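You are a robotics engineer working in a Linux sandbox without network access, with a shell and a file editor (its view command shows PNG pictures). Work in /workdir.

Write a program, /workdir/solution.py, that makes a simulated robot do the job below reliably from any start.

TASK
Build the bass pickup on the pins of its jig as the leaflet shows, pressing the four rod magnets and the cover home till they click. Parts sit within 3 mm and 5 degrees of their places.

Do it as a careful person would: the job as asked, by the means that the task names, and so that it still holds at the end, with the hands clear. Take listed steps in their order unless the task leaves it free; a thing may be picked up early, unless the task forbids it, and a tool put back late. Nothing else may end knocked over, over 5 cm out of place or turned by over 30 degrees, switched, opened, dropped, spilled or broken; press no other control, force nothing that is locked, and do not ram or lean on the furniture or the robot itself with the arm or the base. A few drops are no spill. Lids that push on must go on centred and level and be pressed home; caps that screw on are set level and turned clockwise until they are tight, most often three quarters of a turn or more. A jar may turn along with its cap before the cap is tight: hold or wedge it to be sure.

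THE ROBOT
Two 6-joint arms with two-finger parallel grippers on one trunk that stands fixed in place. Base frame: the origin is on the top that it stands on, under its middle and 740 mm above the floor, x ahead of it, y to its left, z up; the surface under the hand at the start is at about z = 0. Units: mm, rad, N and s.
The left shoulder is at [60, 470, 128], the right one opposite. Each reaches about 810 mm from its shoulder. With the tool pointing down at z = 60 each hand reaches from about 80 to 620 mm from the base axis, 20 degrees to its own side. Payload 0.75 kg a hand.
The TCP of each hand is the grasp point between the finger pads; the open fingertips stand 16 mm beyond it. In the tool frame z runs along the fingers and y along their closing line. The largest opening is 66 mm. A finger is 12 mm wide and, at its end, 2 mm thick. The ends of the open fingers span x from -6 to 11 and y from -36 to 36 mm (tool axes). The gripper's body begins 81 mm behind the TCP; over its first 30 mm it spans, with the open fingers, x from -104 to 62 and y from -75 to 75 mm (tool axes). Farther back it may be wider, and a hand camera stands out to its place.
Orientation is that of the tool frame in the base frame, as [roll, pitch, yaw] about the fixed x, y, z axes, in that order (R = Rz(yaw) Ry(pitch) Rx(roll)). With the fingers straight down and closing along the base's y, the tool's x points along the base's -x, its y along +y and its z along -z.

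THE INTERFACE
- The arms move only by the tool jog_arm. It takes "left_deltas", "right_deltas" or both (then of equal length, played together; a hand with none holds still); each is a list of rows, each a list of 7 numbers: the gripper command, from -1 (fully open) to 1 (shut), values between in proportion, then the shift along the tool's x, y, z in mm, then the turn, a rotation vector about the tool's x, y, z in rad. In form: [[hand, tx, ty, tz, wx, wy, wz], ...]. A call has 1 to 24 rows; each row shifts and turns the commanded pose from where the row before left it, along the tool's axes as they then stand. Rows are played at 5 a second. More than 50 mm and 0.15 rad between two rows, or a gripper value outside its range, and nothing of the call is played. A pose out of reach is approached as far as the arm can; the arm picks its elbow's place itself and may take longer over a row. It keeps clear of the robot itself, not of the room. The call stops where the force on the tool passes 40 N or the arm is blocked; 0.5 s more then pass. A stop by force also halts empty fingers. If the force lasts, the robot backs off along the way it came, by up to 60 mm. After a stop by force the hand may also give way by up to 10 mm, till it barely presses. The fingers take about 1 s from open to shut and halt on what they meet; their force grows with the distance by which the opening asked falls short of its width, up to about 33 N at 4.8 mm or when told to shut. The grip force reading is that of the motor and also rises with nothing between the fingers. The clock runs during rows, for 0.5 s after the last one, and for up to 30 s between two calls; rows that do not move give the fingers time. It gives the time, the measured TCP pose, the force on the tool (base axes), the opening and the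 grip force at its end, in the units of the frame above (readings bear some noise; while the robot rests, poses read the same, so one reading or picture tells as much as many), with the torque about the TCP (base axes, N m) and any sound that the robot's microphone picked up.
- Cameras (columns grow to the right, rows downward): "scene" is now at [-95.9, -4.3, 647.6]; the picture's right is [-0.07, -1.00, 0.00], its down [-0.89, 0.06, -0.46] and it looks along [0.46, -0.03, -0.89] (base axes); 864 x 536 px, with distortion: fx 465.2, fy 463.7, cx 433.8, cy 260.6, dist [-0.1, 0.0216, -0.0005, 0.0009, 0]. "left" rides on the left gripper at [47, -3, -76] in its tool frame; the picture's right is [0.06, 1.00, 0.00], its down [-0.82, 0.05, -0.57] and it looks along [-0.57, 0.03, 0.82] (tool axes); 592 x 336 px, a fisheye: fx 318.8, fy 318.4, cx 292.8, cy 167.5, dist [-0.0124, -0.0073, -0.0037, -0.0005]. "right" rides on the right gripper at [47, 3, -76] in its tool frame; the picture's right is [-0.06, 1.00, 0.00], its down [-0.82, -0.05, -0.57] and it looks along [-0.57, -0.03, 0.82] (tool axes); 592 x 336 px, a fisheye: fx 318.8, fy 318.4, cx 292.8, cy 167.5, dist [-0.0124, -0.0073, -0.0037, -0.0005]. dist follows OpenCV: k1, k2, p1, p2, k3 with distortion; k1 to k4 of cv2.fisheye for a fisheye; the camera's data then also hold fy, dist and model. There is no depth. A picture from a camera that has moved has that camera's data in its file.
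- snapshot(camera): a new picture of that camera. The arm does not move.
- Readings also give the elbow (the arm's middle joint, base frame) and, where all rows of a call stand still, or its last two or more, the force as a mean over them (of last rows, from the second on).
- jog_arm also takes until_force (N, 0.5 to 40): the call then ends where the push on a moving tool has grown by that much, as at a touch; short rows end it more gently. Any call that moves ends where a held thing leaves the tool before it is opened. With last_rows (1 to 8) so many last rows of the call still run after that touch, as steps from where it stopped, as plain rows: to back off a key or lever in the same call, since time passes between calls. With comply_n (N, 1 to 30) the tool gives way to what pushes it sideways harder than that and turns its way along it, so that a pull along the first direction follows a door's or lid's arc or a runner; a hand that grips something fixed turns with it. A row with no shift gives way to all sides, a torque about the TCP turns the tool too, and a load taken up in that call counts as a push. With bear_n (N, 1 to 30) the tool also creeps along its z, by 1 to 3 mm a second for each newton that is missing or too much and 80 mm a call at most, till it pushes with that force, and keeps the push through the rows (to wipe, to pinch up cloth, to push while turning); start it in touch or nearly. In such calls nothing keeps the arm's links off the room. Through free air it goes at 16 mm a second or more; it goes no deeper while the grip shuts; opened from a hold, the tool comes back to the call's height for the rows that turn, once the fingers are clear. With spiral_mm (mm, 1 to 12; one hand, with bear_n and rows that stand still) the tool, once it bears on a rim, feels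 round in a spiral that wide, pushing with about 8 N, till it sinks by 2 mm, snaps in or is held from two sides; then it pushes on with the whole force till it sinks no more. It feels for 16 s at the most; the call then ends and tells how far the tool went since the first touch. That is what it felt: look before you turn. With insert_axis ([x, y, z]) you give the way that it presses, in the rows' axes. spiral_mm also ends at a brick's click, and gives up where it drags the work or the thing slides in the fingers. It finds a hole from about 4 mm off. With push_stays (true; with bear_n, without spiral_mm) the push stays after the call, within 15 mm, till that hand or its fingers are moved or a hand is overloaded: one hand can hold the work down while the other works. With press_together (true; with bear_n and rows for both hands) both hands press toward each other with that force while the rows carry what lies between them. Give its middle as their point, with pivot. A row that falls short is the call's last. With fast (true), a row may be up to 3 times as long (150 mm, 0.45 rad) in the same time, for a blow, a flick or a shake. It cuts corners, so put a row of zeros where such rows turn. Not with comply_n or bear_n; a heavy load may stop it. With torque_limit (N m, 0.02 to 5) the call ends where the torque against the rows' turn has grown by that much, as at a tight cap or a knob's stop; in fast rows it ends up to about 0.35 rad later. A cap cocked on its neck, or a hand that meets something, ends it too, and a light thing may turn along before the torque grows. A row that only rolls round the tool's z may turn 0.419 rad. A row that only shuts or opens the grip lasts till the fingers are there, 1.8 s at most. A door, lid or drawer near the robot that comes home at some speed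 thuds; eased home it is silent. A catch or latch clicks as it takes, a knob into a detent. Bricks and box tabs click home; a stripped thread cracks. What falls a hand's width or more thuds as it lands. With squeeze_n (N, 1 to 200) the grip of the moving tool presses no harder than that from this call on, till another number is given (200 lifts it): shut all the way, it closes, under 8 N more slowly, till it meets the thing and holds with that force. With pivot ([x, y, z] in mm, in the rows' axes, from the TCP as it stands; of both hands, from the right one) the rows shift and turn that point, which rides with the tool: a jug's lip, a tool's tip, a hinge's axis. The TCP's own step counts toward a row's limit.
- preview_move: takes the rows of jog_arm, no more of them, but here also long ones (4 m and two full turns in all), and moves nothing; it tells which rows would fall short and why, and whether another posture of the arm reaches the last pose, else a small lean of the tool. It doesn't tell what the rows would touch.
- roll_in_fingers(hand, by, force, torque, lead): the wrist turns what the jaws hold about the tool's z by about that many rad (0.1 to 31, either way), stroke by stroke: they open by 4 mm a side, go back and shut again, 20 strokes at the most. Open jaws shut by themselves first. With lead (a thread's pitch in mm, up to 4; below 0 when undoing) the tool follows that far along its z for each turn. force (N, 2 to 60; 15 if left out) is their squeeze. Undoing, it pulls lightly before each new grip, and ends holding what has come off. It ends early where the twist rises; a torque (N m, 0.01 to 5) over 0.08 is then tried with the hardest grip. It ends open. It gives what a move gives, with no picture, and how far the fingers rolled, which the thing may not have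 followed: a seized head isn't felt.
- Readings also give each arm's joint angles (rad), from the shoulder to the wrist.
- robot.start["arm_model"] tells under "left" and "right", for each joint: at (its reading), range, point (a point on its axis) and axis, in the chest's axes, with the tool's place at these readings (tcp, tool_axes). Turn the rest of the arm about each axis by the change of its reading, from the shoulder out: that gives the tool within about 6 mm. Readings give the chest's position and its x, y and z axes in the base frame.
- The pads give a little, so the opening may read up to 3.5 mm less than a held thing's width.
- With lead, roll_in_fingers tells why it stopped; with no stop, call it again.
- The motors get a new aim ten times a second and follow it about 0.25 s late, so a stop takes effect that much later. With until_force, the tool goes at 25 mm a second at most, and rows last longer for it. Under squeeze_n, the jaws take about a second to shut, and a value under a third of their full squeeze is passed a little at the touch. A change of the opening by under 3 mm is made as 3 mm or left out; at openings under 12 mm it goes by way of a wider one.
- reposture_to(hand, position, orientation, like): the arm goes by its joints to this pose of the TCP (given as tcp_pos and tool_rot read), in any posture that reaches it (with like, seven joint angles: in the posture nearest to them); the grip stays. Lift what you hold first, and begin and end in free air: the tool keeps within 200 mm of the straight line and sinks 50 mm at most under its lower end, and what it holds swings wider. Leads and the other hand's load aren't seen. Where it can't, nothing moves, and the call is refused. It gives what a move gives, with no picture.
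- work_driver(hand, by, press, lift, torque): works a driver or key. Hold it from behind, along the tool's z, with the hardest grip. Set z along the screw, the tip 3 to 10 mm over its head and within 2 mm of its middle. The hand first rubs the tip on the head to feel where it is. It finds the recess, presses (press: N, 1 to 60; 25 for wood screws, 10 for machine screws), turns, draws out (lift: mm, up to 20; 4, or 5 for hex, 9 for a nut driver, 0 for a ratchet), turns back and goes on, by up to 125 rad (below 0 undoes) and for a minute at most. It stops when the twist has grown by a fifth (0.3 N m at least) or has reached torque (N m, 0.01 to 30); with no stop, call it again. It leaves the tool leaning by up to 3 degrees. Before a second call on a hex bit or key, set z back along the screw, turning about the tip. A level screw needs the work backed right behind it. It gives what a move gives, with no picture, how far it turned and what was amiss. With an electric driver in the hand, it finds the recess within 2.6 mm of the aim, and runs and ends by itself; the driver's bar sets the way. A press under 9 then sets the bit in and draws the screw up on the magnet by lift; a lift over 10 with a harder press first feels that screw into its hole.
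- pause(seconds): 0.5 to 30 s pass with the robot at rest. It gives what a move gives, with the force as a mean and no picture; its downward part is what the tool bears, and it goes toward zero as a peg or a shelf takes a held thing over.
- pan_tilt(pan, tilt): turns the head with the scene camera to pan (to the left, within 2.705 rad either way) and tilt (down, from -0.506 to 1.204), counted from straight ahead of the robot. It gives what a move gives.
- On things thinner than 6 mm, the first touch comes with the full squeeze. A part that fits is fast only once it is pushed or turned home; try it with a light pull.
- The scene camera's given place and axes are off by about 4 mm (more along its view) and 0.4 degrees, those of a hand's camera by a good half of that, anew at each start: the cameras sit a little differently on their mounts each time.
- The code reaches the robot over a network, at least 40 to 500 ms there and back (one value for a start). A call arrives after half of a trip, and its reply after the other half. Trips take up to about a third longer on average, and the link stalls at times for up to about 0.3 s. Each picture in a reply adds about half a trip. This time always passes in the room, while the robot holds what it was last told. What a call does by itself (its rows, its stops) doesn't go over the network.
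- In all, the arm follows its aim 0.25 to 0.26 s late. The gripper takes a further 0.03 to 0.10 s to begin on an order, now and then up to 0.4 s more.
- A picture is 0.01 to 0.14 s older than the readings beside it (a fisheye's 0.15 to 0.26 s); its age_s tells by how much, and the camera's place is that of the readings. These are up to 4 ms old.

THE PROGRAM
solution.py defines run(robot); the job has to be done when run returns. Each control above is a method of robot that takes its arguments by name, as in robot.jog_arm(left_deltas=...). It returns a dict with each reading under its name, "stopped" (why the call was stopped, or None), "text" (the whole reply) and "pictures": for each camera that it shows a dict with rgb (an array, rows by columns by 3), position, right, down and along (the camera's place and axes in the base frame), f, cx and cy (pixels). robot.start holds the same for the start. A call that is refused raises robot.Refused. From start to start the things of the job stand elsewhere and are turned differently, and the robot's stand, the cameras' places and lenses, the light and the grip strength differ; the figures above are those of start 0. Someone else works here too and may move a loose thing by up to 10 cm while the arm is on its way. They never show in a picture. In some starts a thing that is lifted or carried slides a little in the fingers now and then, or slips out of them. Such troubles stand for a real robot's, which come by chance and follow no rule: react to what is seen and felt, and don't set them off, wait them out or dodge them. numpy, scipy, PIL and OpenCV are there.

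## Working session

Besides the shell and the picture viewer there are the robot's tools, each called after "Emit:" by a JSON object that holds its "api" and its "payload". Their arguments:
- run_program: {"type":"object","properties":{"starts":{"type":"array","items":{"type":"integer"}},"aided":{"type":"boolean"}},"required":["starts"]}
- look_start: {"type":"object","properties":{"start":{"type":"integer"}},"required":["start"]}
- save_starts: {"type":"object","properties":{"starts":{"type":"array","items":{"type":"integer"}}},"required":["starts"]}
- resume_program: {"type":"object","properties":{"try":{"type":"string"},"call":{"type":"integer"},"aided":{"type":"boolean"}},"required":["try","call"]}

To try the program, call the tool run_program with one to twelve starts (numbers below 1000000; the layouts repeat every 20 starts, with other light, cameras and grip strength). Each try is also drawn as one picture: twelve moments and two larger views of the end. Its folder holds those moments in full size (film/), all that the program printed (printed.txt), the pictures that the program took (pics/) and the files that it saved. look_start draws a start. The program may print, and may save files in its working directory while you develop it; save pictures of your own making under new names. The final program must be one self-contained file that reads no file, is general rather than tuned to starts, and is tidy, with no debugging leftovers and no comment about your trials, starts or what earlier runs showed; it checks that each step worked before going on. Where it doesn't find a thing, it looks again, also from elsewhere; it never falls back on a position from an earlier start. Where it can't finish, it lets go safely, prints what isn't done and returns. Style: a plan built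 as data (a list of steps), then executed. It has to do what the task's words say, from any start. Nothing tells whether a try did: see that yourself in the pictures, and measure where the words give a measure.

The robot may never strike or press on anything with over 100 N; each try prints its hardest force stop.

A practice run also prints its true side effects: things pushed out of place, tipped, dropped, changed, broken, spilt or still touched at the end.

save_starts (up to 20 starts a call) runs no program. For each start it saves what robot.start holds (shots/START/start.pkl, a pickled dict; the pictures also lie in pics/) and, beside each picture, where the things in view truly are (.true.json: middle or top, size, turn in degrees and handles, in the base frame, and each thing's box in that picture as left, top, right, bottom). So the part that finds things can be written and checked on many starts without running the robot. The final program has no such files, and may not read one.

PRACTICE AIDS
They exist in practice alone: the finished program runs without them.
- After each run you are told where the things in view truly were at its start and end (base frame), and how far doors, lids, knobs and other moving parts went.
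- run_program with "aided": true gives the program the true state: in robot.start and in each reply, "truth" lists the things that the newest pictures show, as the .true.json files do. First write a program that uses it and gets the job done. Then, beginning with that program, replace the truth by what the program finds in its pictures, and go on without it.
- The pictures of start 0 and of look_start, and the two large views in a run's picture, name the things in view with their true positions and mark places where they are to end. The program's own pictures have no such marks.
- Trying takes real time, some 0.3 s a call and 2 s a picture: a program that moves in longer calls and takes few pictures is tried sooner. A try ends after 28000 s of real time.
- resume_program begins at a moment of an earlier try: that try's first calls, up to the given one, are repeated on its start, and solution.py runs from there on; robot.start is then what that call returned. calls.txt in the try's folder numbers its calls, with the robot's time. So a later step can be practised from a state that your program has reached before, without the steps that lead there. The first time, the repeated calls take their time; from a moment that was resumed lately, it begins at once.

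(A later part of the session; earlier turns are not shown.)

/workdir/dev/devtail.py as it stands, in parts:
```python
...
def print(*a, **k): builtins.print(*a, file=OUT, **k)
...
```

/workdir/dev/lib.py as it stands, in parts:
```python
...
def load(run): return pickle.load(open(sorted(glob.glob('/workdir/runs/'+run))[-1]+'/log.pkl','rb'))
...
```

```bash
cd /workdir/dev; cat tr.sh; ./tr.sh 034; cat t31.py; cat mm.py; cat lib.py; ls /workdir/runs/034_start129 | head -20
```

```text
#!/bin/bash
# troubles and odd events of a batch
for d in /workdir/runs/$1_start*; do s=$(grep '^    #' $d/out.txt | grep -o "snap" | wc -l); p=$(grep '^    #' $d/out.txt | grep -o "pop" | wc -l); echo "== ${d##*start} snaps $s pops $p done $(grep -c '^done' $d/out.txt)"; grep -v '^ \|^cal\|^done\|^#[0-9]* S' $d/out.txt | sed 's/ pressed into the long plate//g; s/ onto the magnets//; s/ round the magnets//' | cut -c1-150 | uniq -c | sed 's/^ *1 //; s/^ *//'; grep "pop\|leant\|thud\|blocked\|c False\|left the\|passed\|hardest\|out of reach" $d/out.txt | grep '^ ' | sed 's/  */ /g' | cut -c1-130 | head -${2:-8}; done
== 120 snaps 7 pops 2 done 8
 #452 {' first touch': [1.1, -0.4, 0.0], 'heard': 'pop'}
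 #631 {'heard': 'pop, snap'}
== 122 snaps 9 pops 4 done 8
magnet 4: the magnet is not where it was
 #475 {'heard': 'pop, pop, pop, snap, pop'}
== 123 snaps 9 pops 4 done 8
coil: the coil is not where it was
 #465 the force on the tool changed by as much {'heard': 'pop, pop, pop, pop'}
== 124 snaps 5 pops 0 done 8
== 125 snaps 5 pops 0 done 8
== 126 snaps 5 pops 0 done 8
== 127 snaps 6 pops 1 done 8
 #438 {' first touch': [-1.0, 0.0, -4.4], 'heard': 'pop'}
== 129 snaps 4 pops 0 done 6
magnet 3: the magnet is not where it was
short plate: the left arm did not arrive: stopped in row 8 (left hand): the held thing left the tool; the commanded pose is now the measured one
11 short plate: no short plate is to be seen
stopped: gave up after 12 attempts (no short plate is to be seen); not done: short plate, cover pressed on
 #640 the held thing left the tool; the comman {}
== 133 snaps 6 pops 1 done 8
magnet 4: the magnet is not where it was
 #486 {'heard': 'pop'}
== 137 snaps 5 pops 0 done 8
== 138 snaps 5 pops 0 done 8
magnet 3: the magnet is not where it was
== 139 snaps 5 pops 0 done 8
magnet 2: the magnet is not where it was
import sys, pickle, numpy as np, glob
np.set_printoptions(precision=1, suppress=True, linewidth=200)
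d = pickle.load(open(glob.glob('/workdir/runs/%s/log.pkl' % sys.argv[1])[0], 'rb'))
a, b = int(sys.argv[2]), int(sys.argv[3])
for e in d['log']:
    if a <= e['n'] <= b and e['name'] == 'jog_arm':
        h = 'left' if 'left_deltas' in e['kw'] else 'right'
        r = e['r']; rows = np.array(e['kw'][h + '_deltas'])
        print(e['n'], 't%.1f' % r['time'], len(rows), rows[:, 1:4].sum(0), np.array(r[h + '_tcp_pos']), np.array(r[h + '_tool_rot']) * 57.3, np.array(r[h + '_ft_force']), r[h + '_opening'], {k: v for k, v in e['kw'].items() if 'deltas' not in k and k != 'insert_axis'}, r.get('heard', ''), (r['stopped'] or '')[-100:])
import sys,glob,cv2,numpy as np
from plot import grid
# mm.py run start:call,call ... : overlay crops;  env C=x0,y0,x1,y1  S=scale N=cols
import os
x0,y0,x1,y1=map(int,os.environ.get('C','0,0,800,560').split(','));sc=float(os.environ.get('S',0.65));ims=[]
for a in sys.argv[2:]:
    s,ns=a.split(':')
    for n in ns.split(','):
        f=glob.glob('/workdir/runs/%s_start%s/o/o%04d*'%(sys.argv[1],s,int(n)))[0];im=cv2.imread(f)
        c=cv2.resize(im[y0:y1,x0:x1],None,fx=sc,fy=sc,interpolation=cv2.INTER_AREA if sc<1 else cv2.INTER_CUBIC)
        if x0>0: cv2.putText(c,s+':'+n,(4,16),0,0.55,(0,255,255),2)
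        ims.append(c)
grid(ims,int(os.environ.get('N',3)),'/workdir/v/a.png')
import sys,glob,pickle,time,re,os
for f in sorted(glob.glob('/workdir/dev/p[0-9]*_*.py'),key=lambda f:int(re.findall(r'p(\d+)_',f)[0])): exec(compile(open(f).read(),f,'exec'))
np.set_printoptions(precision=2, suppress=True, linewidth=200)
def dg(step): return step * [1, 1, 1, 1 / DEG, 1 / DEG, 1 / DEG]
def load(run): return pickle.load(open(sorted(glob.glob('/workdir/runs/'+run))[-1]+'/log.pkl','rb'))
def snaps(D):
    last=D['start']
    for e in D['log']:
        if e['name']=='snapshot': yield e,e['kw']['camera'],last
        elif 'left_tcp_pos' in e['r']: last=e['r']
calls.txt
film
film.png
log.pkl
o
out.txt
pics
printed.txt
solution.py
```

```bash
cd /workdir; ls runs/034_start120/film | head -20; ls start0/pics; cat dev/p6_survey.py
```

```text
00_0s.png
01_44s.png
02_81s.png
03_129s.png
04_205s.png
05_310s.png
06_404s.png
07_548s.png
08_662s.png
09_817s.png
10_906s.png
11_1108s.png
000_left.json
000_left.png
000_right.json
000_right.png
000_scene.json
000_scene.png


# ---------------------------------------------------------------- where the hands truly are

HANDS = ("left", "right")
CAMERA_PLACES = {"left": (47, -3, -76), "right": (47, 3, -76)}
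JITTER = spread_of(0.3, 0.12)


def tool_reading(reply, hand):
    roll, pitch, yaw = reply[hand + "_tool_rot"]
    return frame(reply[hand + "_tcp_pos"], about_z(yaw) @ about_y(pitch) @ about_x(roll))


def in_axes(rotation):
    """Takes nudges from the outer axes to the given ones."""
    return np.kron(np.eye(2), rotation.T)


class Survey:
    """The errors of both arms' joints and camera mounts and the jig's place, fitted to all sightings of the jig."""

    ARM_SPREAD = np.r_[np.array([1, 1, 1.2, 2, 2, 2]) * DEG, 2.2, 2.2, 4.0, np.full(3, 0.3 * DEG)]
    JIG_SPREAD = np.r_[6, 6, 0.3, 0.05 * DEG, 0.05 * DEG, 1.5 * DEG]

    def __init__(self, start):
        self.chains, self.mounts = {}, {}
        for hand in HANDS:
            self.chains[hand] = Chain(start["arm_model"][hand], np.array(start["chest position"]))
            mount = inverse(tool_reading(start, hand)) @ View(start["pictures"][hand]).pose
            self.mounts[hand] = frame(CAMERA_PLACES[hand], mount[:3, :3])
        self.stiffness = np.diag(np.r_[self.ARM_SPREAD, self.ARM_SPREAD, self.JIG_SPREAD] ** -2.0)
        self.spread = np.linalg.inv(self.stiffness)
        self.errors = np.zeros(30)
        self.sightings = []
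        self.first_jig = flat(300, 0, 0, np.pi / 2)

    @property
    def jig(self):
        return nudged(self.first_jig, self.errors[24:])

    def joint_errors(self, hand):
        return self.errors[12 * HANDS.index(hand):][:6]

    def mount(self, hand):
        error = self.errors[12 * HANDS.index(hand) + 6:][:6]
        return self.mounts[hand] @ nudged(np.eye(4), error)

    def camera(self, hand, q):
        return self.chains[hand].pose(q + self.joint_errors(hand)) @ self.mount(hand)

    def expect(self, hand, q, pose=None):
        """The pose of a thing, or else of the jig, in the camera's axes, and how it changes with the errors."""
        camera = self.camera(hand, q)
        rates = np.zeros((6, 30))
        if pose is None:
            pose, rates[:, 24:] = self.jig, np.eye(6)
        lever = np.eye(6)
        lever[:3, 3:] = -cross_matrix(pose[:3, 3] - camera[:3, 3])
        first = 12 * HANDS.index(hand)
        rates[:, first:first + 6] = -self.chains[hand].jacobian(q + self.joint_errors(hand), pose[:3, 3])
        rates[:, first + 6:first + 12] = -lever @ in_axes(camera[:3, :3]).T
        return inverse(camera) @ pose, in_axes(camera[:3, :3]) @ rates

    def doubt(self, rates):
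        return rates @ self.spread @ rates.T + JITTER

    def add(self, hand, q, fit, prior, spread):
        """Takes in a sighting of the jig that was fitted with the given prior."""
        pull = np.linalg.solve(spread, offset(fit.pose, prior))
        soften = np.linalg.inv(np.eye(6) + fit.information @ JITTER)
        self.sightings.append((hand, q, fit.pose, soften @ fit.information, soften @ pull))
        for _ in range(3):
            information, drive = self.stiffness.copy(), -self.stiffness @ self.errors
            for hand, q, pose, weight, pull in self.sightings:
                expected, rates = self.expect(hand, q)
                information += rates.T @ weight @ rates
                drive += rates.T @ (weight @ offset(pose, expected) + pull)
            self.spread = np.linalg.inv(information)
            self.errors = self.errors + self.spread @ drive
```

View /workdir/runs/034_start120/film.png

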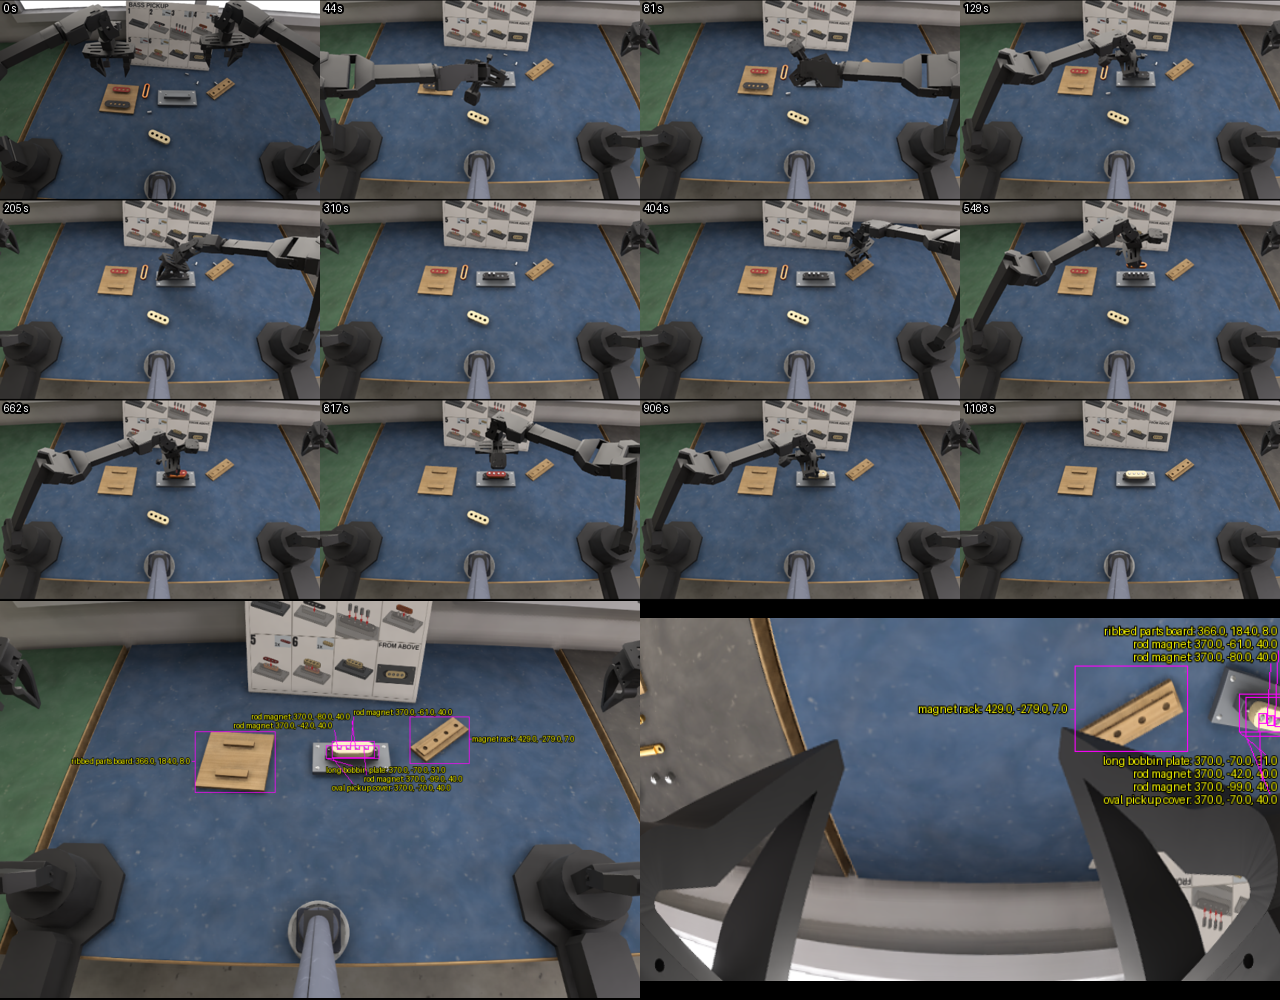

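```bash
cd /workdir/dev; for s in 120 123 127 133; do echo == $s; grep -n "SEAT short" -A28 ../runs/034_start$s/out.txt | cut -c1-170 | grep -v '^[0-9]*-  s ' | head -24; done
```

```text
== 120
103:#423 SEAT short plate left h85 l-20 r0.0 a0 g14 e0 cost 0.9 at [403. 177.  16.]
107-  t True 4 [ 0.2  0.1  0.6 -0.7 -0.1 -0.2]
109-  g 24.8 [ 5.8  0.  13.2]
110-  a #440 [ 0.6  0.4 36.9  0.1  0.1  0.2] m0.84 slid [ 0.1  0.  -0.   0.2] jig m0.99 [-0.1  0.  -0.3]
111-  a #443 [ 1.  -0.1 13.8  0.1 -0.2  0.1] m0.89 slid [-0.1  0.  -0.   0. ] jig m0.99 [-0.1  0.  -0.3]
112-  t True 7 [ 0.9  0.6  6.   0.4 -0.3  0.1] F[  7.5 -10.5   6.3]
113-  a #451 [ 0.9  0.5  5.6  0.5 -0.5  0. ] m0.86 slid [ 0.1  0.   0.1 -0.1] jig m0.94 [-0.   0.1 -0.1]
114-    #452  {' first touch': [1.1, -0.4, 0.0], 'heard': 'pop'}
115-    #453 the force on the tool changed by as much {}
116-  a #454 [ 1.7  1.5  5.6  0.7 -1.1 -1.3] m0.87 slid [-0.1 -0.  -0.   1.5] jig m0.71 [0.  0.1 0.1]
117-    #456 the force on the tool changed by as much {}
118-  p 6 F[-9.2 13.3 -2.1]
119-  a #457 [ 3.8  1.5  8.8  1.2 -0.5 -1.4] m0.84 slid [-0.1  0.  -0.1  1.1] jig m0.85 [0.5 0.2 0.3]
120-  t False 3 [-0.5 -0.1 -1.5  0.2  0.3 -0.1]
121-  a #461 [ 3.4  1.7 10.4  1.4  0.1 -1.4] m0.85 slid [-0.1 -0.  -0.1  0.3] jig m0.92 [0.1 0.2 0.3]
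122-  a #464 [-0.9 -1.5  8.7 -0.4  0.2  0.1] m0.87 slid [ 0.1  0.  -0.1  0. ] jig m0.89 [0.2 0.2 0.5]
123-  t True 21 [ 1.   0.6 -0.1  0.9 -1.3  0.2] F[  7.8 -11.5   7.4]
124-  a #486 [-0.5  0.4 -0.1  1.1 -0.6  0.1] m0.77 slid [ 0.  -0.  -0.   0.8] jig m0.73 [ 0.1 -1.2  0.5]
125-    #487 the force on the tool changed by as much {}
127-  c True
128-  t True 11 [ 0.1 -0.2 -0.8 -0.3 -0.4 -0. ] F[4.2 4.1 9.9]
129-    #513 the force on the tool changed by as much {}
130-  p 12 F[-5.5 -6.6 -1.2]
131-  t True 10 [ 0.6 -0.3 -0.3 -0.3 -0.2  0. ] F[6.8 7.3 8.7]
== 123
103:#429 SEAT short plate left h301 l10 r0.0 a0 g14 e0 cost 0.6 at [259. 225.  16.]
107-  t True 5 [ 0.4 -0.4  0.4  0.3  0.5 -0.1]
109-  g 24.8 [ 1.8  0.  13.8]
110-  a #446 [-0.7  0.6 35.7  0.   0.3  0.2] m0.88 slid [-0.1  0.1 -0.1  0.2] jig m0.98 [-0.4 -0.3 -0.1]
111-  a #449 [ 0.5  1.7 11.9  0.3 -0.2  0.1] m0.86 slid [-0.  -0.1 -0.1  0.1] jig m0.96 [-0.2 -0.2 -0.2]
112-  t True 10 [-0.7 -0.3  4.   0.5 -0.2  0.4] F[ 3.6 -7.5  6.4]
113-  a #460 [-1.  -0.3  4.2  0.4 -0.5  0.4] m0.79 slid [ 0.1 -0.  -0.1 -0.2] jig m0.87 [-0.3 -0.1 -0.3]
114-    #462 the force on the tool changed by as much {}
115-  p 6 F[-0.3  0.9  2.3]
116-  a #463 [-1.1 -1.8  3.8  0.2 -0.4  0.4] m0.75 slid [ 0.   0.1 -0.  -0.1] jig m0.69 [-0.5  0.1 -0.2]
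117-    #465 the force on the tool changed by as much {'heard': 'pop, pop, pop, pop'}
118-  p 9 F[-4.8 10.  -2.2]
119-  a #466 [-0.7 -0.4  0.2  0.3 -0.3  0.2] m0.75 slid [-0.1 -0.1 -0.2 -0.6] jig m0.68 [-0.3 -0.4  0. ]
120-    #467 the force on the tool changed by as much {}
122-  c True
123-    #487  {'heard': 'snap'}
124-  t True 9 [-0.8  1.3 -0.6  0.4  0.4  0.1] F[5.6 9.2 7.3]
125-    #490 the force on the tool changed by as much {}
126-  p 12 F[-1.1 -2.9  2.1]
127-    #507  {'heard': 'snap'}
128-  t True 12 [-0.5  0.9 -0.2  0.4  0.1 -0.4] F[ 1.5  4.8 11.3]
129-    #512 the force on the tool changed by as much {}
130-  p 12 F[-1.7 -3.8 -1.4]
131-    #529  {'heard': 'snap'}
== 127
101:#405 SEAT short plate left h247 l0 r0.0 a0 g14 e0 cost 0.6 at [321. 222.  16.]
105-  t True 4 [ 0.1 -0.1  0.5  0.5  0.3  0. ]
107-  g 24.8 [ 3.3  0.  13. ]
108-  a #421 [-0.2  1.  38.1 -0.1  0.3  0.1] m0.89 slid [0.1 0.  0.  0.1] jig m0.96 [-0.4  0.1 -0.4]
109-  a #424 [ 1.2  0.4 14.6  0.1 -0.  -0.1] m0.88 slid [-0.   0.  -0.1  0. ] jig m0.94 [-0.4  0.2 -0.3]
110-  t True 12 [ 0.5  0.7  4.8  0.2  0.2 -0.2] F[ 3.  -5.2 11.6]
111-  a #437 [ 0.4  0.4  4.6  0.2  0.4 -0.1] m0.78 slid [ 0.  -0.   0.   0.2] jig m0.91 [-0.2  0.2 -0.2]
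112-    #438  {' first touch': [-1.0, 0.0, -4.4], 'heard': 'pop'}
113-    #439 the force on the tool changed by as much {}
114-  a #440 [ 0.1  0.   0.2  0.2 -0.5  1. ] m0.75 slid [-0.   0.  -0.2 -0.6] jig m0.69 [-0.4 -0.2 -0.3]
115-    #441 the force on the tool changed by as much {}
117-  c True
118-  t True 7 [-0.6 -1.3 -1.  -0.3  0.3 -0. ] F[ 5.  -8.6  8.8]
119-    #462 the force on the tool changed by as much {}
120-  p 12 F[-0.4 -1.1  3.1]
121-  t True 9 [-0.5 -0.8 -0.9 -0.8  0.3 -0. ] F[ 3.4 -6.7  7. ]
122-    #481 the force on the tool changed by as much {}
123-  p 12 F[-3.4  8.5 -1.3]
124-  t True 9 [-0.4 -0.5 -0.7 -0.4  0.1 -0.2] F[-5.1 10.7  5. ]
125-    #500 the force on the tool changed by as much {}
126-  p 12 F[-1.7  6.2 -1.4]
127-    #518  {'heard': 'snap'}
128-  t True 10 [ 0.1  0.2 -0.4 -0.6  0.3 -0.1] F[ 3.  -6.1  8.8]
129-    #520 the force on the tool changed by as much {}
== 133
107:#454 SEAT short plate left h309 l20 r0.0 a0 g14 e0 cost 1.0 at [311. 197.  16.]
111-  t True 3 [-0.1 -0.1 -0.3 -0.3  0.7 -0.1]
113-  g 24.8 [ 0.3 -0.  14.1]
114-  a #470 [-0.1  0.3 38.3  0.  -0.   0.1] m0.85 slid [-0.1  0.  -0.1  0. ] jig m0.97 [-0.1 -0.3 -0. ]
115-  a #473 [-0.1  0.2 14.8 -0.1  0.3 -0. ] m0.84 slid [ 0.  -0.  -0.2  0.1] jig m0.94 [ 0.1 -0.2 -0.1]
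116-  t True 8 [-0.  -0.1  4.   0.   0.2 -0.1] F[ 5.3 -6.9  4.9]
117-  a #482 [ 0.1 -0.4  4.1  0.   0.5 -0.1] m0.76 slid [-0.2 -0.  -0.2  0.3] jig m0.74 [-0.1 -0.1 -0.1]
118-    #484 the force on the tool changed by as much {}
119-  p 6 F[ 2.4 -2.9  3.3]
120-  a #485 [-0.6 -2.1  3.5 -0.2  1.1  0. ] m0.74 slid [ 0.1  0.1 -0.   0. ] jig m0.62 [-0.2 -0.2 -0. ]
121-    #486  {'heard': 'pop'}
122-    #487 the force on the tool changed by as much {}
123-  p 9 F[-2.4  2.5  3.8]
124-  a #488 [-1.1 -0.8  0.3 -0.5 -1.   0. ] m0.75 slid [ 0.5 -0.1 -0.4 -2.7] jig m0.68 [ 0.2 -0.2  0.1]
125-    #489 the force on the tool changed by as much {}
127-  c True
128-  t True 12 [ 0.2 -0.5  1.3 -0.8 -0.3  0.4] F[4.5 6.4 9.5]
129-    #516 the force on the tool changed by as much {}
130-  p 12 F[-5.5 -6.2 -2.3]
131-    #538  {'heard': 'snap'}
132-  t True 14 [ 1.2 -1.4  1.2  0.   0.1  0.1] F[ 6.5  7.7 10.2]
133-    #542 the force on the tool changed by as much {}
134-  p 12 F[0.1 0.8 3.3]
135-done: short plate onto the magnets
```

```bash
cd /workdir/dev; python3 t31.py 034_start120 449 457; python3 t31.py 034_start123 458 469; cat > t50.py <<'E'
import sys, pickle, numpy as np, glob
np.set_printoptions(precision=1, suppress=True, linewidth=200)
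rows=[]
for f in sorted(glob.glob('/workdir/runs/%s_start*/log.pkl' % sys.argv[1])):
    d = pickle.load(open(f,'rb')); last=None
    for e in d['log']:
        if e['name']!='jog_arm': continue
        h = 'left' if 'left_deltas' in e['kw'] else 'right'
        if 'until_force' in e['kw'] and last is not None:
            k=last['kw']; kind='spiral' if 'spiral_mm' in k else 'push' if 'bear_n' in k else 'ease' if 'until_force' in k else 'plain'
            dp=np.array(e['r'][h+'_tcp_pos'])-last['r'][h+'_tcp_pos']
            rows.append((kind,bool(last['r']['stopped']),dp,np.array(last['r'][h+'_ft_force']),np.array(e['r'][h+'_ft_force']),e['r']['time']-last['r']['time'],(e['r']['stopped'] or '')[:16],f.split('/')[3],e['n']))
        last=e
for kind in ('plain','spiral','push','ease'):
  for st in (False,True):
    r=[x for x in rows if x[0]==kind and x[1]==st]
    if not r: continue
    dz=np.array([x[2][2] for x in r]); dl=np.array([np.hypot(*x[2][:2]) for x in r])
    print(kind,st,len(r),'dz',np.percentile(dz,[0,25,50,75,90,100]),'lat',np.percentile(dl,[50,75,90,100]),'Fz before',np.percentile([x[3][2] for x in r],[10,50,90]),'after',np.percentile([x[4][2] for x in r],[10,50,90]), {s:sum(x[6]==s for x in r) for s in set(x[6] for x in r)})
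E
python3 t50.py 034
```

```text
449 t637.0 3 [ 0.7 -0.4  2.2] [368.7 -73.8  62.7] [178.6  19.6  90. ] [ 1.1 -3.6  1.6] 24.8 {}  
450 t638.3 3 [ 0.7 -0.4  2. ] [368.9 -74.5  61.9] [178.5  19.8  90. ] [ 8.1 -9.6  4.7] 24.8 {}  
452 t655.9 2 [0. 0. 0.] [369.9 -74.7  61.8] [178.1  21.8  87.9] [  4.  -11.5  13.6] 24.8 {'bear_n': 6, 'spiral_mm': 2.0} pop 
453 t657.0 3 [-3.3  0.3 -8.3] [369.8 -74.7  61.9] [178.3  21.8  88.5] [ 3.8 -4.9  4.1] 24.8 {'until_force': 0.5}  by as much as was asked; the commanded pose now lies on the row's line, as far along as the tool got
455 t661.4 16 [0. 0. 0.] [370.5 -76.9  62.2] [177.7  22.7  88.2] [  5.7 -10.   10.7] 24.8 {'bear_n': 6}  
456 t662.2 3 [-3.5  0.3 -8.3] [370.3 -76.4  65.3] [178.   22.4  88.2] [-9.2 13.3 -2.1] 24.8 {'until_force': 0.5}  by as much as was asked; the commanded pose now lies on the row's line, as far along as the tool got
458 t714.6 3 [-0.6  0.3  2.1] [267.8 -70.6  58.7] [-179.6  -11.8  -91.7] [0.8 1.7 3.5] 24.8 {}  
459 t716.0 3 [-1.2 -0.3 -2.5] [267.9 -70.6  58.5] [-179.6  -11.8  -91.7] [ 3.8 -7.8  6.9] 24.8 {}  
461 t720.9 16 [0. 0. 0.] [269.2 -70.6  58.1] [-179.3  -12.   -91.7] [ 3.1 -5.7  9. ] 24.8 {'bear_n': 6}  
462 t722.2 3 [ 1.9 -0.1 -8.8] [269.2 -70.5  58.2] [-179.3  -12.   -91.8] [-0.3  0.9  2.3] 24.8 {'until_force': 0.5}  by as much as was asked; the commanded pose now lies on the row's line, as far along as the tool got
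464 t727.2 16 [0. 0. 0.] [268.4 -70.6  54.4] [-179.4  -12.3  -92. ] [-0.8 -0.2 14.3] 24.8 {'bear_n': 9}  
465 t728.1 3 [ 1.9 -0.1 -8.8] [268.  -70.8  54.7] [-179.4  -12.4  -92. ] [-4.8 10.  -2.2] 24.8 {'until_force': 0.5} pop, pop, pop, pop by as much as was asked; the commanded pose now lies on the row's line, as far along as the tool got
467 t730.3 3 [ 1.9 -0.1 -8.8] [267.8 -70.   55.1] [-179.5  -12.1  -92. ] [ 1.1 -3.3  1.3] 24.8 {'until_force': 0.5}  by as much as was asked; the commanded pose now lies on the row's line, as far along as the tool got
468 t731.4 2 [-0.6  0.6 -0.1] [268.1 -69.6  57.6] [-179.6  -11.8  -91.7] [-5.8 13.2 -2.5] 24.8 {}  
469 t733.7 6 [0. 0. 0.] [269.2 -70.2  57. ] [-179.2  -12.   -91.8] [ 2.7 -5.7  1.8] 35.9 {}  
plain False 90 dz [-1.2  0.   0.1  0.3  4.3 10.1] lat [0.3 0.6 1.1 2.6] Fz before [-5.2  6.2 10.4] after [-1.5  0.5  2.3] {'': 5, 'stopped in row 2': 61, 'stopped in row 1': 2, 'stopped in row 3': 22}
spiral False 5 dz [-0.1 -0.1  0.   0.1  0.1  0.1] lat [0.1 0.2 0.3 0.3] Fz before [ 5.3 11.2 13.6] after [2.2 3.1 6.6] {'stopped in row 2': 5}
spiral True 23 dz [0.  0.  0.  0.1 0.3 0.5] lat [0.2 0.3 0.4 0.7] Fz before [0.1 1.7 3.6] after [-0.2  0.9  2.9] {'stopped in row 2': 10, 'stopped in row 1': 1, 'stopped in row 3': 12}
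push False 42 dz [-0.2  0.1  0.2  0.4  1.8  4.9] lat [0.4 1.4 1.9 2.3] Fz before [ 9.5 15.2 31.8] after [-2.3 -1.2  3.6] {'stopped in row 2': 34, 'stopped in row 1': 5, 'stopped in row 3': 3}
ease True 19 dz [-0.2  0.   0.3  0.4  2.3  3.8] lat [0.2 0.8 0.9 1.1] Fz before [-2.3  1.6  4. ] after [-0.4  1.5  3.2] {'stopped in row 2': 12, 'stopped in row 1': 1, 'stopped in row 3': 6}
```

```bash
cd /workdir/dev; cat ins.py; for b in 032 034; do python3 ins.py $b short 150; done
```

```text
import sys, glob, re
# ins.py run kind : the lines of each seating from the last aim before the touch on
for d in sorted(glob.glob('/workdir/runs/%s*' % sys.argv[1])):
    try: L = open(d + '/out.txt').read().split('\n')
    except: continue
    on = False; out = []
    for l in L:
        if re.match(r'#\d+ (SEAT|STAGE)', l):
            if out: print(d[-3:], ' | '.join(out))
            out = []; on = 'SEAT ' + sys.argv[2] in l; g = False; lean = re.findall(r' (\w)\w+ h\d+ (l-?\d+)', l)[0]
            continue
        if not on: continue
        if l.startswith('  g '): g = True; out.append(''.join(lean)); continue
        if not g: continue
        l = re.sub(r'\s+', ' ', l).replace('[ ', '[').strip()
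        if l.startswith('t '): out.append(l.split(' F[')[0].replace('True', 'T').replace('False', 'F'))
        elif 'changed by' in l: pass
        elif l.startswith('#'): out.append(re.sub(r"[{}']|first touch|heard|:", '', l).replace('  ', ' '))
        elif l.startswith('p '): out.append(l[:4])
        elif l.startswith('c ') and 'False' in l: out.append(l)
        elif l and l[:2] not in ('a ', 's ', 'l ', 'c ') and not l.startswith('done'): out.append(l[-40:])
    if out: print(d[-3:], ' | '.join(out)[:int(sys.argv[3]) if len(sys.argv) > 3 else 400])
108 ll0 | t T 12 [-1.1 -0.4 2.9 -0.1 0.5 -0.1] | p 6 
110 ll0 | t T 12 [0.8 0.9 4.3 -0.4 0.4 -0. ] | p 6  | p 9 
111 ll0 | t T 8 [-0.1 0.1 6.3 0.4 -0.2 0. ] | #433  [-1.2, 0.7, -1.7]
112 ll0 | t T 14 [0.6 0.4 2.5 -0.3 0.4 0.2] | p 6 
113 ll20 | t T 13 [-0.8 -0.1 0.2 0.2 -0. -0.1]
114 ll0 | t T 9 [0.7 0.4 5.9 0.7 -0.7 -0.5] | #585 it sank  [-1.3, 1.8, -6.3]
115 ll0 | t T 14 [0.8 -0.1 2.1 0.1 -0.1 -0.2] | p 6 
116 ll0 | t T 10 [0.4 0.8 2. 0.5 -0.9 -0. ] | p 6 
121 ll10 | t T 12 [-0.4 -0. 3.6 -0. 0.1 -0.2] | p 6 
120 ll-20 | t T 7 [0.9 0.6 6. 0.4 -0.3 0.1] | #452  [1.1, -0.4, 0.0], pop | p 6  | t F 3 [-0.5 -0.1 -1.5 0.2 0.3 -0.1] | t T 21 [1. 0.6 -0.1 0.9 -1.3 0.2] | t T 11 [0.1 -0.2 -0.8 -0.3 -0.4 -0. ] | p 12 | t T 10 [0.6 -0.3 -0.3 -0.3 -0.2 0. ] | p 12 | t T 14 [1.1 -1.3 -0.6 0.4 0.4 -0.2] | p 12 | #577 snap | t T 10 [0.7 -0.6 -0.6 -0.5 -0.6 0.2] | p 12
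122 ll0 | t T 8 [-0. 0.9 5.9 -0.4 0.9 -0.3] | #421 it sank  [0.2, 0.2, -5.3]
123 ll10 | t T 10 [-0.7 -0.3 4. 0.5 -0.2 0.4] | p 6  | p 9  | #487 snap | t T 9 [-0.8 1.3 -0.6 0.4 0.4 0.1] | p 12 | #507 snap | t T 12 [-0.5 0.9 -0.2 0.4 0.1 -0.4] | p 12 | #529 snap | t T 10 [-0.7 1.2 -0.4 0.3 0.4 0.1] | p 12 | #548 snap | t T 9 [-0.1 0.9 -0.4 0.5 0.3 0.2] | p 12
124 ll0 | t T 8 [0.9 0.5 4.6 -0.6 1.2 -0.1] | #476 it sank  [-1.4, -0.1, -4.5]
125 ll0 | t T 8 [0.1 0.4 4.6 -0.2 0.4 -0.2] | #458 it sank  [0.6, -0.5, -2.8]
126 ll0 | t T 13 [-0.6 -0.2 3.1 0.3 -0.6 -0.1] | p 6 
127 ll0 | t T 12 [0.5 0.7 4.8 0.2 0.2 -0.2] | #438  [-1.0, 0.0, -4.4], pop | t T 7 [-0.6 -1.3 -1. -0.3 0.3 -0. ] | p 12 | t T 9 [-0.5 -0.8 -0.9 -0.8 0.3 -0. ] | p 12 | t T 9 [-0.4 -0.5 -0.7 -0.4 0.1 -0.2] | p 12 | #518 snap | t T 10 [0.1 0.2 -0.4 -0.6 0.3 -0.1] | p 12
129 ll20 | #640 the held thing left the tool; the comman  | e commanded pose is now the measured one | he magnets: no short plate is to be seen | he magne
133 ll20 | t T 8 [-0. -0.1 4. 0. 0.2 -0.1] | p 6  | #486 pop | p 9  | t T 12 [0.2 -0.5 1.3 -0.8 -0.3 0.4] | p 12 | #538 snap | t T 14 [1.2 -1.4 1.2 0. 0.1 0.1] | p 12
137 ll0 | t T 11 [0.1 0.1 2.8 0.3 -0.8 0. ] | p 6 
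138 ll0 | t T 11 [0. -0.1 2.4 0.2 -0.1 -0.1]
139 ll10 | t T 19 [-0.5 -0.3 0.4 -0.8 1.3 0.2]
```

```bash
cd /workdir/dev; cat t48.py; python3 t48.py 2>&1 | tail -60
```

```text
import glob,re,sys,numpy as np
n=0
for d in sorted(glob.glob('/workdir/runs/03[024]_*')+glob.glob('/workdir/runs/02[6-9]_*')+sum([glob.glob('/workdir/runs/%s_*'%a) for a in sys.argv[1:]],[])):
    try: L=open(d+'/out.txt').read().split('\n')
    except: continue
    k=0
    for l in L:
        m=re.match(r'#\d+ (SEAT|STAGE) (.*?) (left|right) h\d+ l(-?\d+)',l)
        if m: cur=m.groups()
        if l.startswith('  g '): g=re.sub(' +',' ',l); k+=1; n+=1
        if l.startswith('  l ') or 'left the tool' in l and l[0]==' ': print(d[-12:],k,cur[0][:2],cur[1],cur[3],g,re.sub(' +',' ',l))
print(n)
028_start106 4 SE magnet -40  g 8.0 [ 2.5 0. 16.8]  l #378 m0.46 slid [-0.6 -0.3 1.9 0.4]
028_start118 6 SE magnet -40  g 7.8 [ 3.1 0. 16.1]  l #381 m0.53 slid [-1.6 -0.2 3.1 -5.9]
030_start100 4 SE magnet -35  g 7.8 [ 2.9 -0. 15.7]  l #245 m0.63 slid [-0.9 -0.1 1.8 -0.2]
030_start100 7 SE coil -20  g 23.9 [ 8.4 0. 18.8]  l #387 m0.80 slid [ 0.7 -0.3 -1.9 1.6]
030_start104 5 SE magnet -40  g 8.0 [ 2.7 0. 15.4]  l #295 m0.57 slid [ 1.5 0. -1. -0.1]
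030_start104 5 SE magnet -40  g 8.0 [ 2.7 0. 15.4]  l #303 m0.56 slid [ 1. 0. -1.4 -0.5]
030_start104 6 SE magnet -40  g 8.0 [ 2.6 0. 15.3]  l #399 m0.59 slid [ 1.7 0.1 -1.4 -0.5]
030_start104 7 SE magnet -40  g 8.0 [ 2.9 0. 16.1]  l #482 m0.54 slid [ 1.6 0. -1.5 4.6]
030_start104 7 SE magnet -40  g 8.0 [ 2.9 0. 16.1]  l #488 m0.67 slid [ 1.5 -0. -0.6 0.2]
030_start104 7 SE magnet -40  g 8.0 [ 2.9 0. 16.1]  l #498 m0.56 slid [ 0.9 -0. -1.2 -2.2]
030_start104 7 SE magnet -40  g 8.0 [ 2.9 0. 16.1]  l #506 m0.42 slid [-1.8 0.2 2.8 2.1]
030_start105 2 SE magnet -40  g 7.9 [ 2.5 0. 15.7]  l #120 m0.65 slid [-0.9 0. 1.3 0.3]
032_start108 8 SE magnet -40  g 8.0 [ 3.5 -0. 16.4]  l #401 m0.59 slid [-2.2 0.1 -0.3 -8.5]
032_start109 4 SE magnet -35  g 8.1 [ 6.3 -0. 16. ]  l #451 m0.69 slid [ 0.8 0. -2.4 -0.8]
032_start111 8 SE short plate 0  g 24.9 [ 4.3 -0. 14.3]  l #420 m0.83 slid [-0.2 0. 2.3 0.1]
032_start114 3 SE magnet -35  g 8.2 [ 1.7 0. 16. ]  l #210 m0.45 slid [1.4 0.4 1.9 5.4]
032_start114 3 SE magnet -35  g 8.2 [ 1.7 0. 16. ]  l #230 m0.45 slid [ 0.1 -0.1 3.2 9. ]
032_start115 8 SE short plate 0  g 24.8 [ 3.5 0. 13.4]  l #460 m0.89 slid [ 0. -0. 1.6 0.1]
032_start116 9 SE coil -10  g 23.9 [ 5.7 -0. 19.5]  l #431 m0.83 slid [ 0.4 -0.1 3.3 -1. ]
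032_start116 10 SE short plate 0  g 24.8 [ 2.4 -0. 13. ]  l #491 m0.85 slid [-0.1 0. 1.5 0.4]
032_start119 2 SE magnet -40  g 8.0 [ 3.1 0. 16.6]  l #117 m0.70 slid [-0.7 -0.1 1.4 0. ]
032_start121 1 SE long plate 10  g 30.8 [ 1.7 0. 13.3]  l #67 m0.84 slid [-0.6 0. 2.5 0.6]
032_start121 6 SE magnet -40  g 8.0 [ 1.6 0. 15.8]  l #332 m0.54 slid [1.3 0.1 2. 5.6]
034_start120 1 SE long plate 20  g 30.8 [ 1.7 -0. 12.4]  l #64 m0.79 slid [-1.4 -0. 4. 0.9]
034_start124 3 SE magnet -35  g 8.1 [ 3.3 0. 15.3]  l #161 m0.67 slid [-3.6 0.2 1.5 -0.5]
034_start125 3 SE magnet -35  g 8.0 [ 0.8 0. 16.8]  l #174 m0.57 slid [-2.2 -0.3 2.9 -4.7]
034_start126 4 SE magnet -40  g 8.0 [ 0.5 0. 16.9]  l #229 m0.57 slid [-1.3 0.1 2.5 0.3]
034_start129 1 SE long plate 20  g 30.7 [ 0.3 -0. 12. ]  l #72 m0.78 slid [-0.6 0.1 6. 1.5]
034_start129 12 SE short plate 20  g 24.8 [ 0.1 -0. 13.9]  #640 the held thing left the tool; the comman {}
034_start133 4 SE magnet -40  g 7.8 [ 1.9 -0. 15.9]  l #241 m0.58 slid [-0.8 -0.3 1.8 -4.6]
034_start133 9 SE cover 0  g 31.0 [ 3.6 -0. 19.4]  l #577 m0.90 slid [-1.5 -0. -0.7 -8.6]
034_start137 4 SE magnet -35  g 8.1 [ 1.9 0. 16. ]  l #229 m0.58 slid [-1.3 -0.1 2.8 -4.1]
034_start138 7 SE coil 0  g 24.0 [ 4.2 0. 18.7]  l #368 m0.88 slid [-0.4 -0.2 2.2 0.1]
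309
```

```bash
cd /workdir/dev; grep -l "left the tool\|slipped out\|not seen in the hand" ../runs/*/out.txt | while read f; do echo $f; grep -m2 "left the tool\|slipped out\|not seen in the hand" $f | cut -c1-140; done; ls -d ../runs/0[23]* | wc -l; grep -n "SEAT short" -A12 ../runs/034_start129/out.txt | cut -c1-170 | head -20; python3 t31.py 034_start129 632 641
```

```text
../runs/030_start104/out.txt
magnet 2 pressed into the long plate: the magnet is not seen in the hand
stopped: gave up after 8 attempts (the magnet is not seen in the hand); not done: magnet 2 pressed into the long plate, magnet 3 pressed int
../runs/034_start129/out.txt
    #640 the held thing left the tool; the comman {}
short plate onto the magnets: the left arm did not arrive: stopped in row 8 (left hand): the held thing left the tool; the commanded pose is
53
141:#624 SEAT short plate left h255 l20 r0.0 a0 g14 e0 cost 1.1 at [355. 133.  16.]
142-  s #626 short  m0.95 [ 0.3  0.3 -0.9 -0.5]
143-  s #626 parts  m0.98 [-0.1  0.3  0.1  0.1]
144-  s #628 short  m0.94 [-0.  -0.1  0.  -0. ]
145-  t True 4 [-0.1  0.3 -0.5 -0.1  0.2  0.4]
146-  s #633 short  m0.90 [-0.1  0.1  0.1 -0.1]
147-  g 24.8 [ 0.1 -0.  13.9]
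148-    #640 the held thing left the tool; the comman {}
149-short plate onto the magnets: the left arm did not arrive: stopped in row 8 (left hand): the held thing left the tool; the commanded pose is now the measured one
150-short plate onto the magnets: no short plate is to be seen
151-short plate onto the magnets: no short plate is to be seen
152-short plate onto the magnets: no short plate is to be seen
153-short plate onto the magnets: no short plate is to be seen
632 t908.2 2 [0.1 0.5 0.6] [351.4 133.6  31. ] [-177.1  -20.1   73.4] [ 0.4 -1.4  2.3] 39.7 {}  
634 t911.2 8 [0. 0. 0.] [352.2 133.7  30.6] [-177.2  -20.1   73.5] [ 0.4 -1.6  5.6] 24.8 {}  
635 t912.7 4 [ 20.1  -0.2 -67.4] [353.3 131.5  79.5] [-177.   -20.    73.6] [ 0.2  1.5 -5.8] 24.8 {}  
638 t918.9 24 [-81.2 -55.8  -8.2] [364.7  12.8  91.8] [-175.1   -1.4 -166.1] [-5.4  8.2 -0.9] 24.8 {}  
639 t924.4 24 [ 29.5 -43.4   4.4] [370.4 -42.6  96.8] [-176.2  -16.5 -108.9] [-10.   14.3  -3.1] 24.8 {}  
640 t927.0 8 [15.7 -4.6 -0.1] [371.7 -57.3 102.4] [178.6 -20.3 -91.4] [ 3.2 -3.7  2.4] 0.0 {}  opped in row 8 (left hand): the held thing left the tool; the commanded pose is now the measured one
```

```bash
cd /workdir; cp solution.py dev/old/sol034.py; sed -n 460,468p runs/034_start123/calls.txt | cut -c1-200; cat > solution.py <<'E'
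import numpy as np
np.set_printoptions(precision=2, suppress=True)
def show(t, r):
    print(t, 't%.1f' % r['time'], np.array(r['left_tcp_pos']), np.array(r['left_tool_rot']) * 57.3, r['left_ft_force'], r['left_opening'], r.get('heard', ''), r.get('stopped'))
def run(robot):
    r = robot.start
    show('start', r)
    try:
        r = robot.reposture_to(hand='left', position=list(r['left_tcp_pos']), orientation=list(r['left_tool_rot']), like=list(r['left_joint angles']))
        show('repost', r); print(r['text'][:400])
    except robot.Refused as e:
        print('refused', e)
    show('still', robot.jog_arm(left_deltas=[[1, 0, 0, 0, 0, 0, 0]] * 3))
    show('open', robot.jog_arm(left_deltas=[[-0.1, 0, 0, 0, 0, 0, 0]] * 6))
    show('up', robot.jog_arm(left_deltas=[[-0.1, 0, 0, -5, 0, 0, 0]] * 6))
E
```

```text
460 716.3 s snapshot
461 720.9 s jog_arm
462 722.2 s jog_arm
463 722.5 s snapshot
464 727.2 s jog_arm
465 728.1 s jog_arm
466 728.3 s snapshot
467 730.3 s jog_arm
468 731.4 s jog_arm
```

Emit:
{"api": "resume_program", "payload": {"try": "034_start123", "call": 464, "aided": true}}

```text
start 123: the program ran to its end; ended at 734 s after 4 calls; force stops 0; side effects: none; picture: runs/035_start123/film.png
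truly, at the start (base frame, mm): long bobbin plate middle [195.0, 182.0, 17.0], turned -59.0 degrees; copper coil middle [320.0, -325.0, 6.0], turned 59.0 degrees; short bobbin plate middle [263.0, 223.0, 17.0], turned -59.0 degrees; rod magnet middle [183.0, 49.0, 5.0], turned 47.0 degrees; rod magnet middle [327.0, -178.0, 5.0], turned 63.0 degrees; rod magnet middle [215.0, -422.0, 5.0], turned 156.0 degrees; rod magnet middle [47.0, -220.0, 5.0], turned -6.0 degrees; oval pickup cover middle [131.0, -163.0, 8.0], turned -10.0 degrees; ribbed parts board middle [229.0, 203.0, 8.0], turned -59.0 degrees; leaflet middle [492.0, 15.0, 133.0], turned -94.0 degrees; magnet rack middle [200.0, -290.0, 7.0], turned -90.0 degrees
truly, at the end (base frame, mm): long bobbin plate middle [270.0, -70.0, 31.0], turned 90.0 degrees; copper coil middle [271.0, -71.0, 38.0], turned 90.0 degrees; short bobbin plate middle [270.0, -71.0, 44.0], turned 90.0 degrees; rod magnet middle [270.0, -80.0, 41.0], turned -74.0 degrees; rod magnet middle [270.0, -61.0, 41.0], turned -60.0 degrees; rod magnet middle [270.0, -42.0, 40.0], turned -75.0 degrees; rod magnet middle [270.0, -99.0, 41.0], turned -129.0 degrees; oval pickup cover middle [131.0, -163.0, 8.0], turned -10.0 degrees; leaflet middle [492.0, 15.0, 133.0], turned -94.0 degrees; magnet rack middle [200.0, -290.0, 7.0], turned -90.0 degrees; ribbed parts board middle [229.0, 203.0, 8.0], turned -59.0 degrees
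start t727.2 [268.3 -70.7  54.3] [-179.41  -12.32  -92.02] [-0.6, -0.8, 15.1] 24.8  None
repost t728.2 [268.6 -71.9  54.3] [-179.35  -12.61  -92.02] [-3.4, 8.7, 4.8] 24.8 pop, pop, pop, pop None
time: 728.2
left_tcp_pos: [268.6, -71.9, 54.3]
left_tool_rot: [-3.13, -0.22, -1.606]
left_ft_force: [-3.4, 8.7, 4.8]
left_wrist_torque: [-0.39, -0.12, 0.01]
left_opening: 24.8
left_grip_force: 31.0
left_joint angles: [1.176, 0.737, 0.0, 1.038, 0.087, 1.161, 2.686]
left_elbow: [155.1, 242.9, 310.0]
right_tcp_pos: [284.4, -473.0, 280.2]
right_tool_rot: [3.117, 0.192, 3.135]
right_ft_force: [0.2, 0.6
still t729.6 [268.5 -71.8  54.3] [-179.35  -12.61  -92.02] [-2.5, 5.4, 5.9] 24.8  None
open t732.2 [268.4 -71.8  54.4] [-179.35  -12.55  -92.02] [-1.0, -1.0, -0.2] 35.9  None
up t734.2 [264.1 -60.8  53.5] [179.29  -9.51 -92.02] [-1.8, 4.2, -5.0] 35.9  None
```

```bash
cd /workdir/dev; for b in 030 032 034; do python3 ins.py $b cover 130; done; python3 t31.py 034_start122 472 478;  python3 t31.py 034_start120 628 633
```

```text
100 ll20 | t T 24 [-0.7 -0.5 2.4 0. -0.1 -0.3] | #516  [0.3, -0.6, -0.4] | #519 snap | p 30 | #521 the arm can "row 1 (row 1 the arm c
102 rl-20 | t T 11 [0.7 -0.5 1.5 -0.4 -0.6 0.4] | #502  [-1.3, -0.1, -0.2], pop | #505 snap | p 30
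103 rl10 | t T 20 [0.1 0.2 1.9 0.3 1. -0.2] | #476  [0.2, 0.2, -0.1] | #479 snap | p 30
105 rl0 | t T 21 [1.2 -0.4 1.3 0. 0. -0.3] | #515  [-2.6, -1.9, 0.1], pop, pop | #518 pop, pop | t T 13 [0.2 -0.5 9.9 0.2 0.7 0. ] | #
106 rl0 | t T 9 [1. -0.5 10.8 0.2 0.2 0.1] | #455  [0.0, 0.7, -5.4] | t T 27 [1.4 -0.5 1.7 -0.1 0.1 0.1] | #490 it sank  [-1.0, -0.6, 
107 rl0 | t T 24 [0.7 -0.2 3.2 0.4 0.5 -0.3] | #602  [0.3, 0.0, 0.0] | #605 snap | p 30
108 rl0 | t T 21 [0. 0. 1.6 0.5 0.6 -0.4] | #603 snap | p 28
110 rl0 | t T 25 [1.1 -0.5 1.7 0.3 0.5 0. ] | #500 snap | p 28
111 rl0 | t T 26 [1.1 -0.6 1.4 0.1 0.3 0.1] | #492 snap | p 28
112 rl0 | t T 23 [-0.6 -0.1 2.5 0.3 1. -0.3] | #572 snap | p 28
113 rl0 | t T 23 [-0.2 0.5 1.4 -0.4 -0.7 -0.6] | #738 snap | p 28
114 rl0 | t T 21 [0.5 -0.6 1.2 0.5 0.3 -0.3] | #640 snap | p 28
115 rl0 | t T 20 [0.4 -0.3 2.2 0.3 0.7 -0.2] | #534 snap | p 28
116 rl0 | t T 28 [0.4 -0.4 1.6 0.2 0.3 0.3] | #571 snap | p 28
121 ll10 | t T 23 [-0.8 -0.3 1.6 0. -0.2 0.3] | #608 pop, snap | p 28 | t T 10 [-0.4 1. -1.3 0.7 0. -0.2] | p 30 | t T 0 [0.9 -0.9 -11
120 ll20 | t T 19 [-0.3 -0. 1.5 -0.1 0.4 0. ] | #631 pop, snap | p 28 | t T 8 [0.2 0.1 -1.3 -0.8 -0.5 0.1] | p 30 | t T 9 [0.4 -0.1 -0
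122 rl-20 | t T 17 [1.5 -0.6 1.5 -0.4 -0.5 0. ] | #475 pop, pop, pop, snap, pop | p 28 | t T 7 [0.3 -0.1 -1.6 0.4 -0.6 -0.7] | p 30 | 
123 rl10 | t T 24 [0.8 -0.3 1.4 0.2 0.5 -0.1] | #606 snap | p 28
124 ll0 | t T 5 [0.3 0.1 13. -0.3 0.2 -0.1] | #519 it sank  [0.5, -0.3, -12.7], snap
125 rl0 | t T 25 [1.4 -0.3 1.7 0.2 0. 0.2] | #518 snap | p 28
126 rl0 | t T 29 [0.2 0. 1.8 0.3 0.4 -0.2] | #468 snap | p 28
127 rl0 | t T 20 [0.5 -0.1 1.9 0.1 -0.1 -0.1] | #569 snap | p 28
133 rl0 | t T 3 [-1.6 1.1 13.3 0.2 0.8 0.3] | #576 it sank  [0.7, 0.0, -6.4] | #578 snap | p 28
137 rl10 | t T 21 [-0.6 0.4 1.3 -0.2 -0.2 -0.3] | #478 snap | p 28
138 rl0 | t T 28 [1.1 -0.2 1.8 0.6 0.6 -0. ] | #515 snap | p 28
139 rl0 | t T 24 [1.3 -0.2 1.3 0.5 0.6 -0. ] | #640 snap | p 28
472 t726.4 3 [ 0.5 -0.9  2.1] [370.3  83.6  53.9] [-179.7   21.   -87.2] [ -9.  -12.8   1.7] 30.9 {}  
473 t727.7 3 [ 0.9  2.2 -0.2] [370.5  84.6  53.8] [-179.6   21.3  -87.3] [ 6.6  9.  11.1] 30.9 {}  
475 t732.6 16 [0. 0. 0.] [371.3  86.5  51. ] [-178.8   23.1  -87.1] [ -3.5 -12.2  32.4] 30.9 {'bear_n': 28} pop, pop, pop, snap, pop 
476 t733.7 3 [-3.5 -0.2 -8.3] [370.8  86.4  51.4] [-178.9   23.1  -87. ] [-1.7 -2.9  2.6] 30.9 {'until_force': 0.5}  by as much as was asked; the commanded pose now lies on the row's line, as far along as the tool got
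477 t734.9 3 [-3.5 -0.2 -8.3] [370.7  86.2  51.2] [-178.9   23.   -87. ] [2.4 2.8 1.5] 30.9 {'until_force': 0.5}  by as much as was asked; the commanded pose now lies on the row's line, as far along as the tool got
478 t736.0 2 [ 0.2  0.6 -0.1] [370.7  86.2  51.2] [-178.9   23.   -87. ] [2.  2.2 2. ] 30.9 {}  
628 t908.2 3 [-0.5 -0.4  1.4] [369.  -68.8  54.4] [-179.1  -19.7  -89.9] [-3.4  4.6  1.5] 31.0 {}  
629 t909.5 3 [-1.   1.5 -4.1] [368.8 -68.4  52.8] [-179.2  -19.8  -89.7] [  8.4 -11.8   5.6] 31.0 {}  
631 t914.0 16 [0. 0. 0.] [368.8 -70.8  48.4] [-178.4  -22.2  -90.2] [-5.9 12.7 31.9] 31.0 {'bear_n': 28} pop, snap 
632 t915.0 3 [ 3.4 -0.2 -8.3] [368.8 -70.6  48.5] [-178.5  -22.1  -90.2] [ 1.2 -0.7  3.6] 31.0 {'until_force': 0.5}  by as much as was asked; the commanded pose now lies on the row's line, as far along as the tool got
633 t916.0 3 [ 3.4 -0.2 -8.3] [368.8 -70.5  48.5] [-178.5  -22.1  -90.2] [ 3.  -5.2  3.2] 30.8 {'until_force': 0.5}  by as much as was asked; the commanded pose now lies on the row's line, as far along as the tool got
```

```bash
cd /workdir; cat > /workdir/dev/x_head.py <<'E'
import numpy as np, cv2
np.set_printoptions(precision=2, suppress=True)
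H = 'right'
def show(t, r):
    print(t, 't%.1f' % r['time'], np.array(r[H + '_tcp_pos']), np.array(r[H + '_tool_rot']) * 57.3, r[H + '_ft_force'], r[H + '_opening'], r.get('heard', ''), (r.get('stopped') or '')[-60:])
    return r
def rot(r):
    a, b, c = r[H + '_tool_rot']
    f = lambda v: cv2.Rodrigues(np.array(v, float))[0]
    return f([0, 0, c]) @ f([0, b, 0]) @ f([a, 0, 0])
def jog(robot, rows, **k): return robot.jog_arm(**{H + '_deltas': rows}, **k)
E
cat dev/x_head.py > solution.py; cat >> solution.py <<'E'
def run(robot):
    r = show('start', robot.start)
    down = (-rot(r)[2]).tolist()
    r = show('push', jog(robot, [[1, 0, 0, 0, 0, 0, 0]] * 16, bear_n=28, comply_n=1, insert_axis=down))
    r = show('ease', jog(robot, [[1, *(-np.array(down) * 3), 0, 0, 0]] * 3, until_force=0.5))
E
```

```text
(no output)
```

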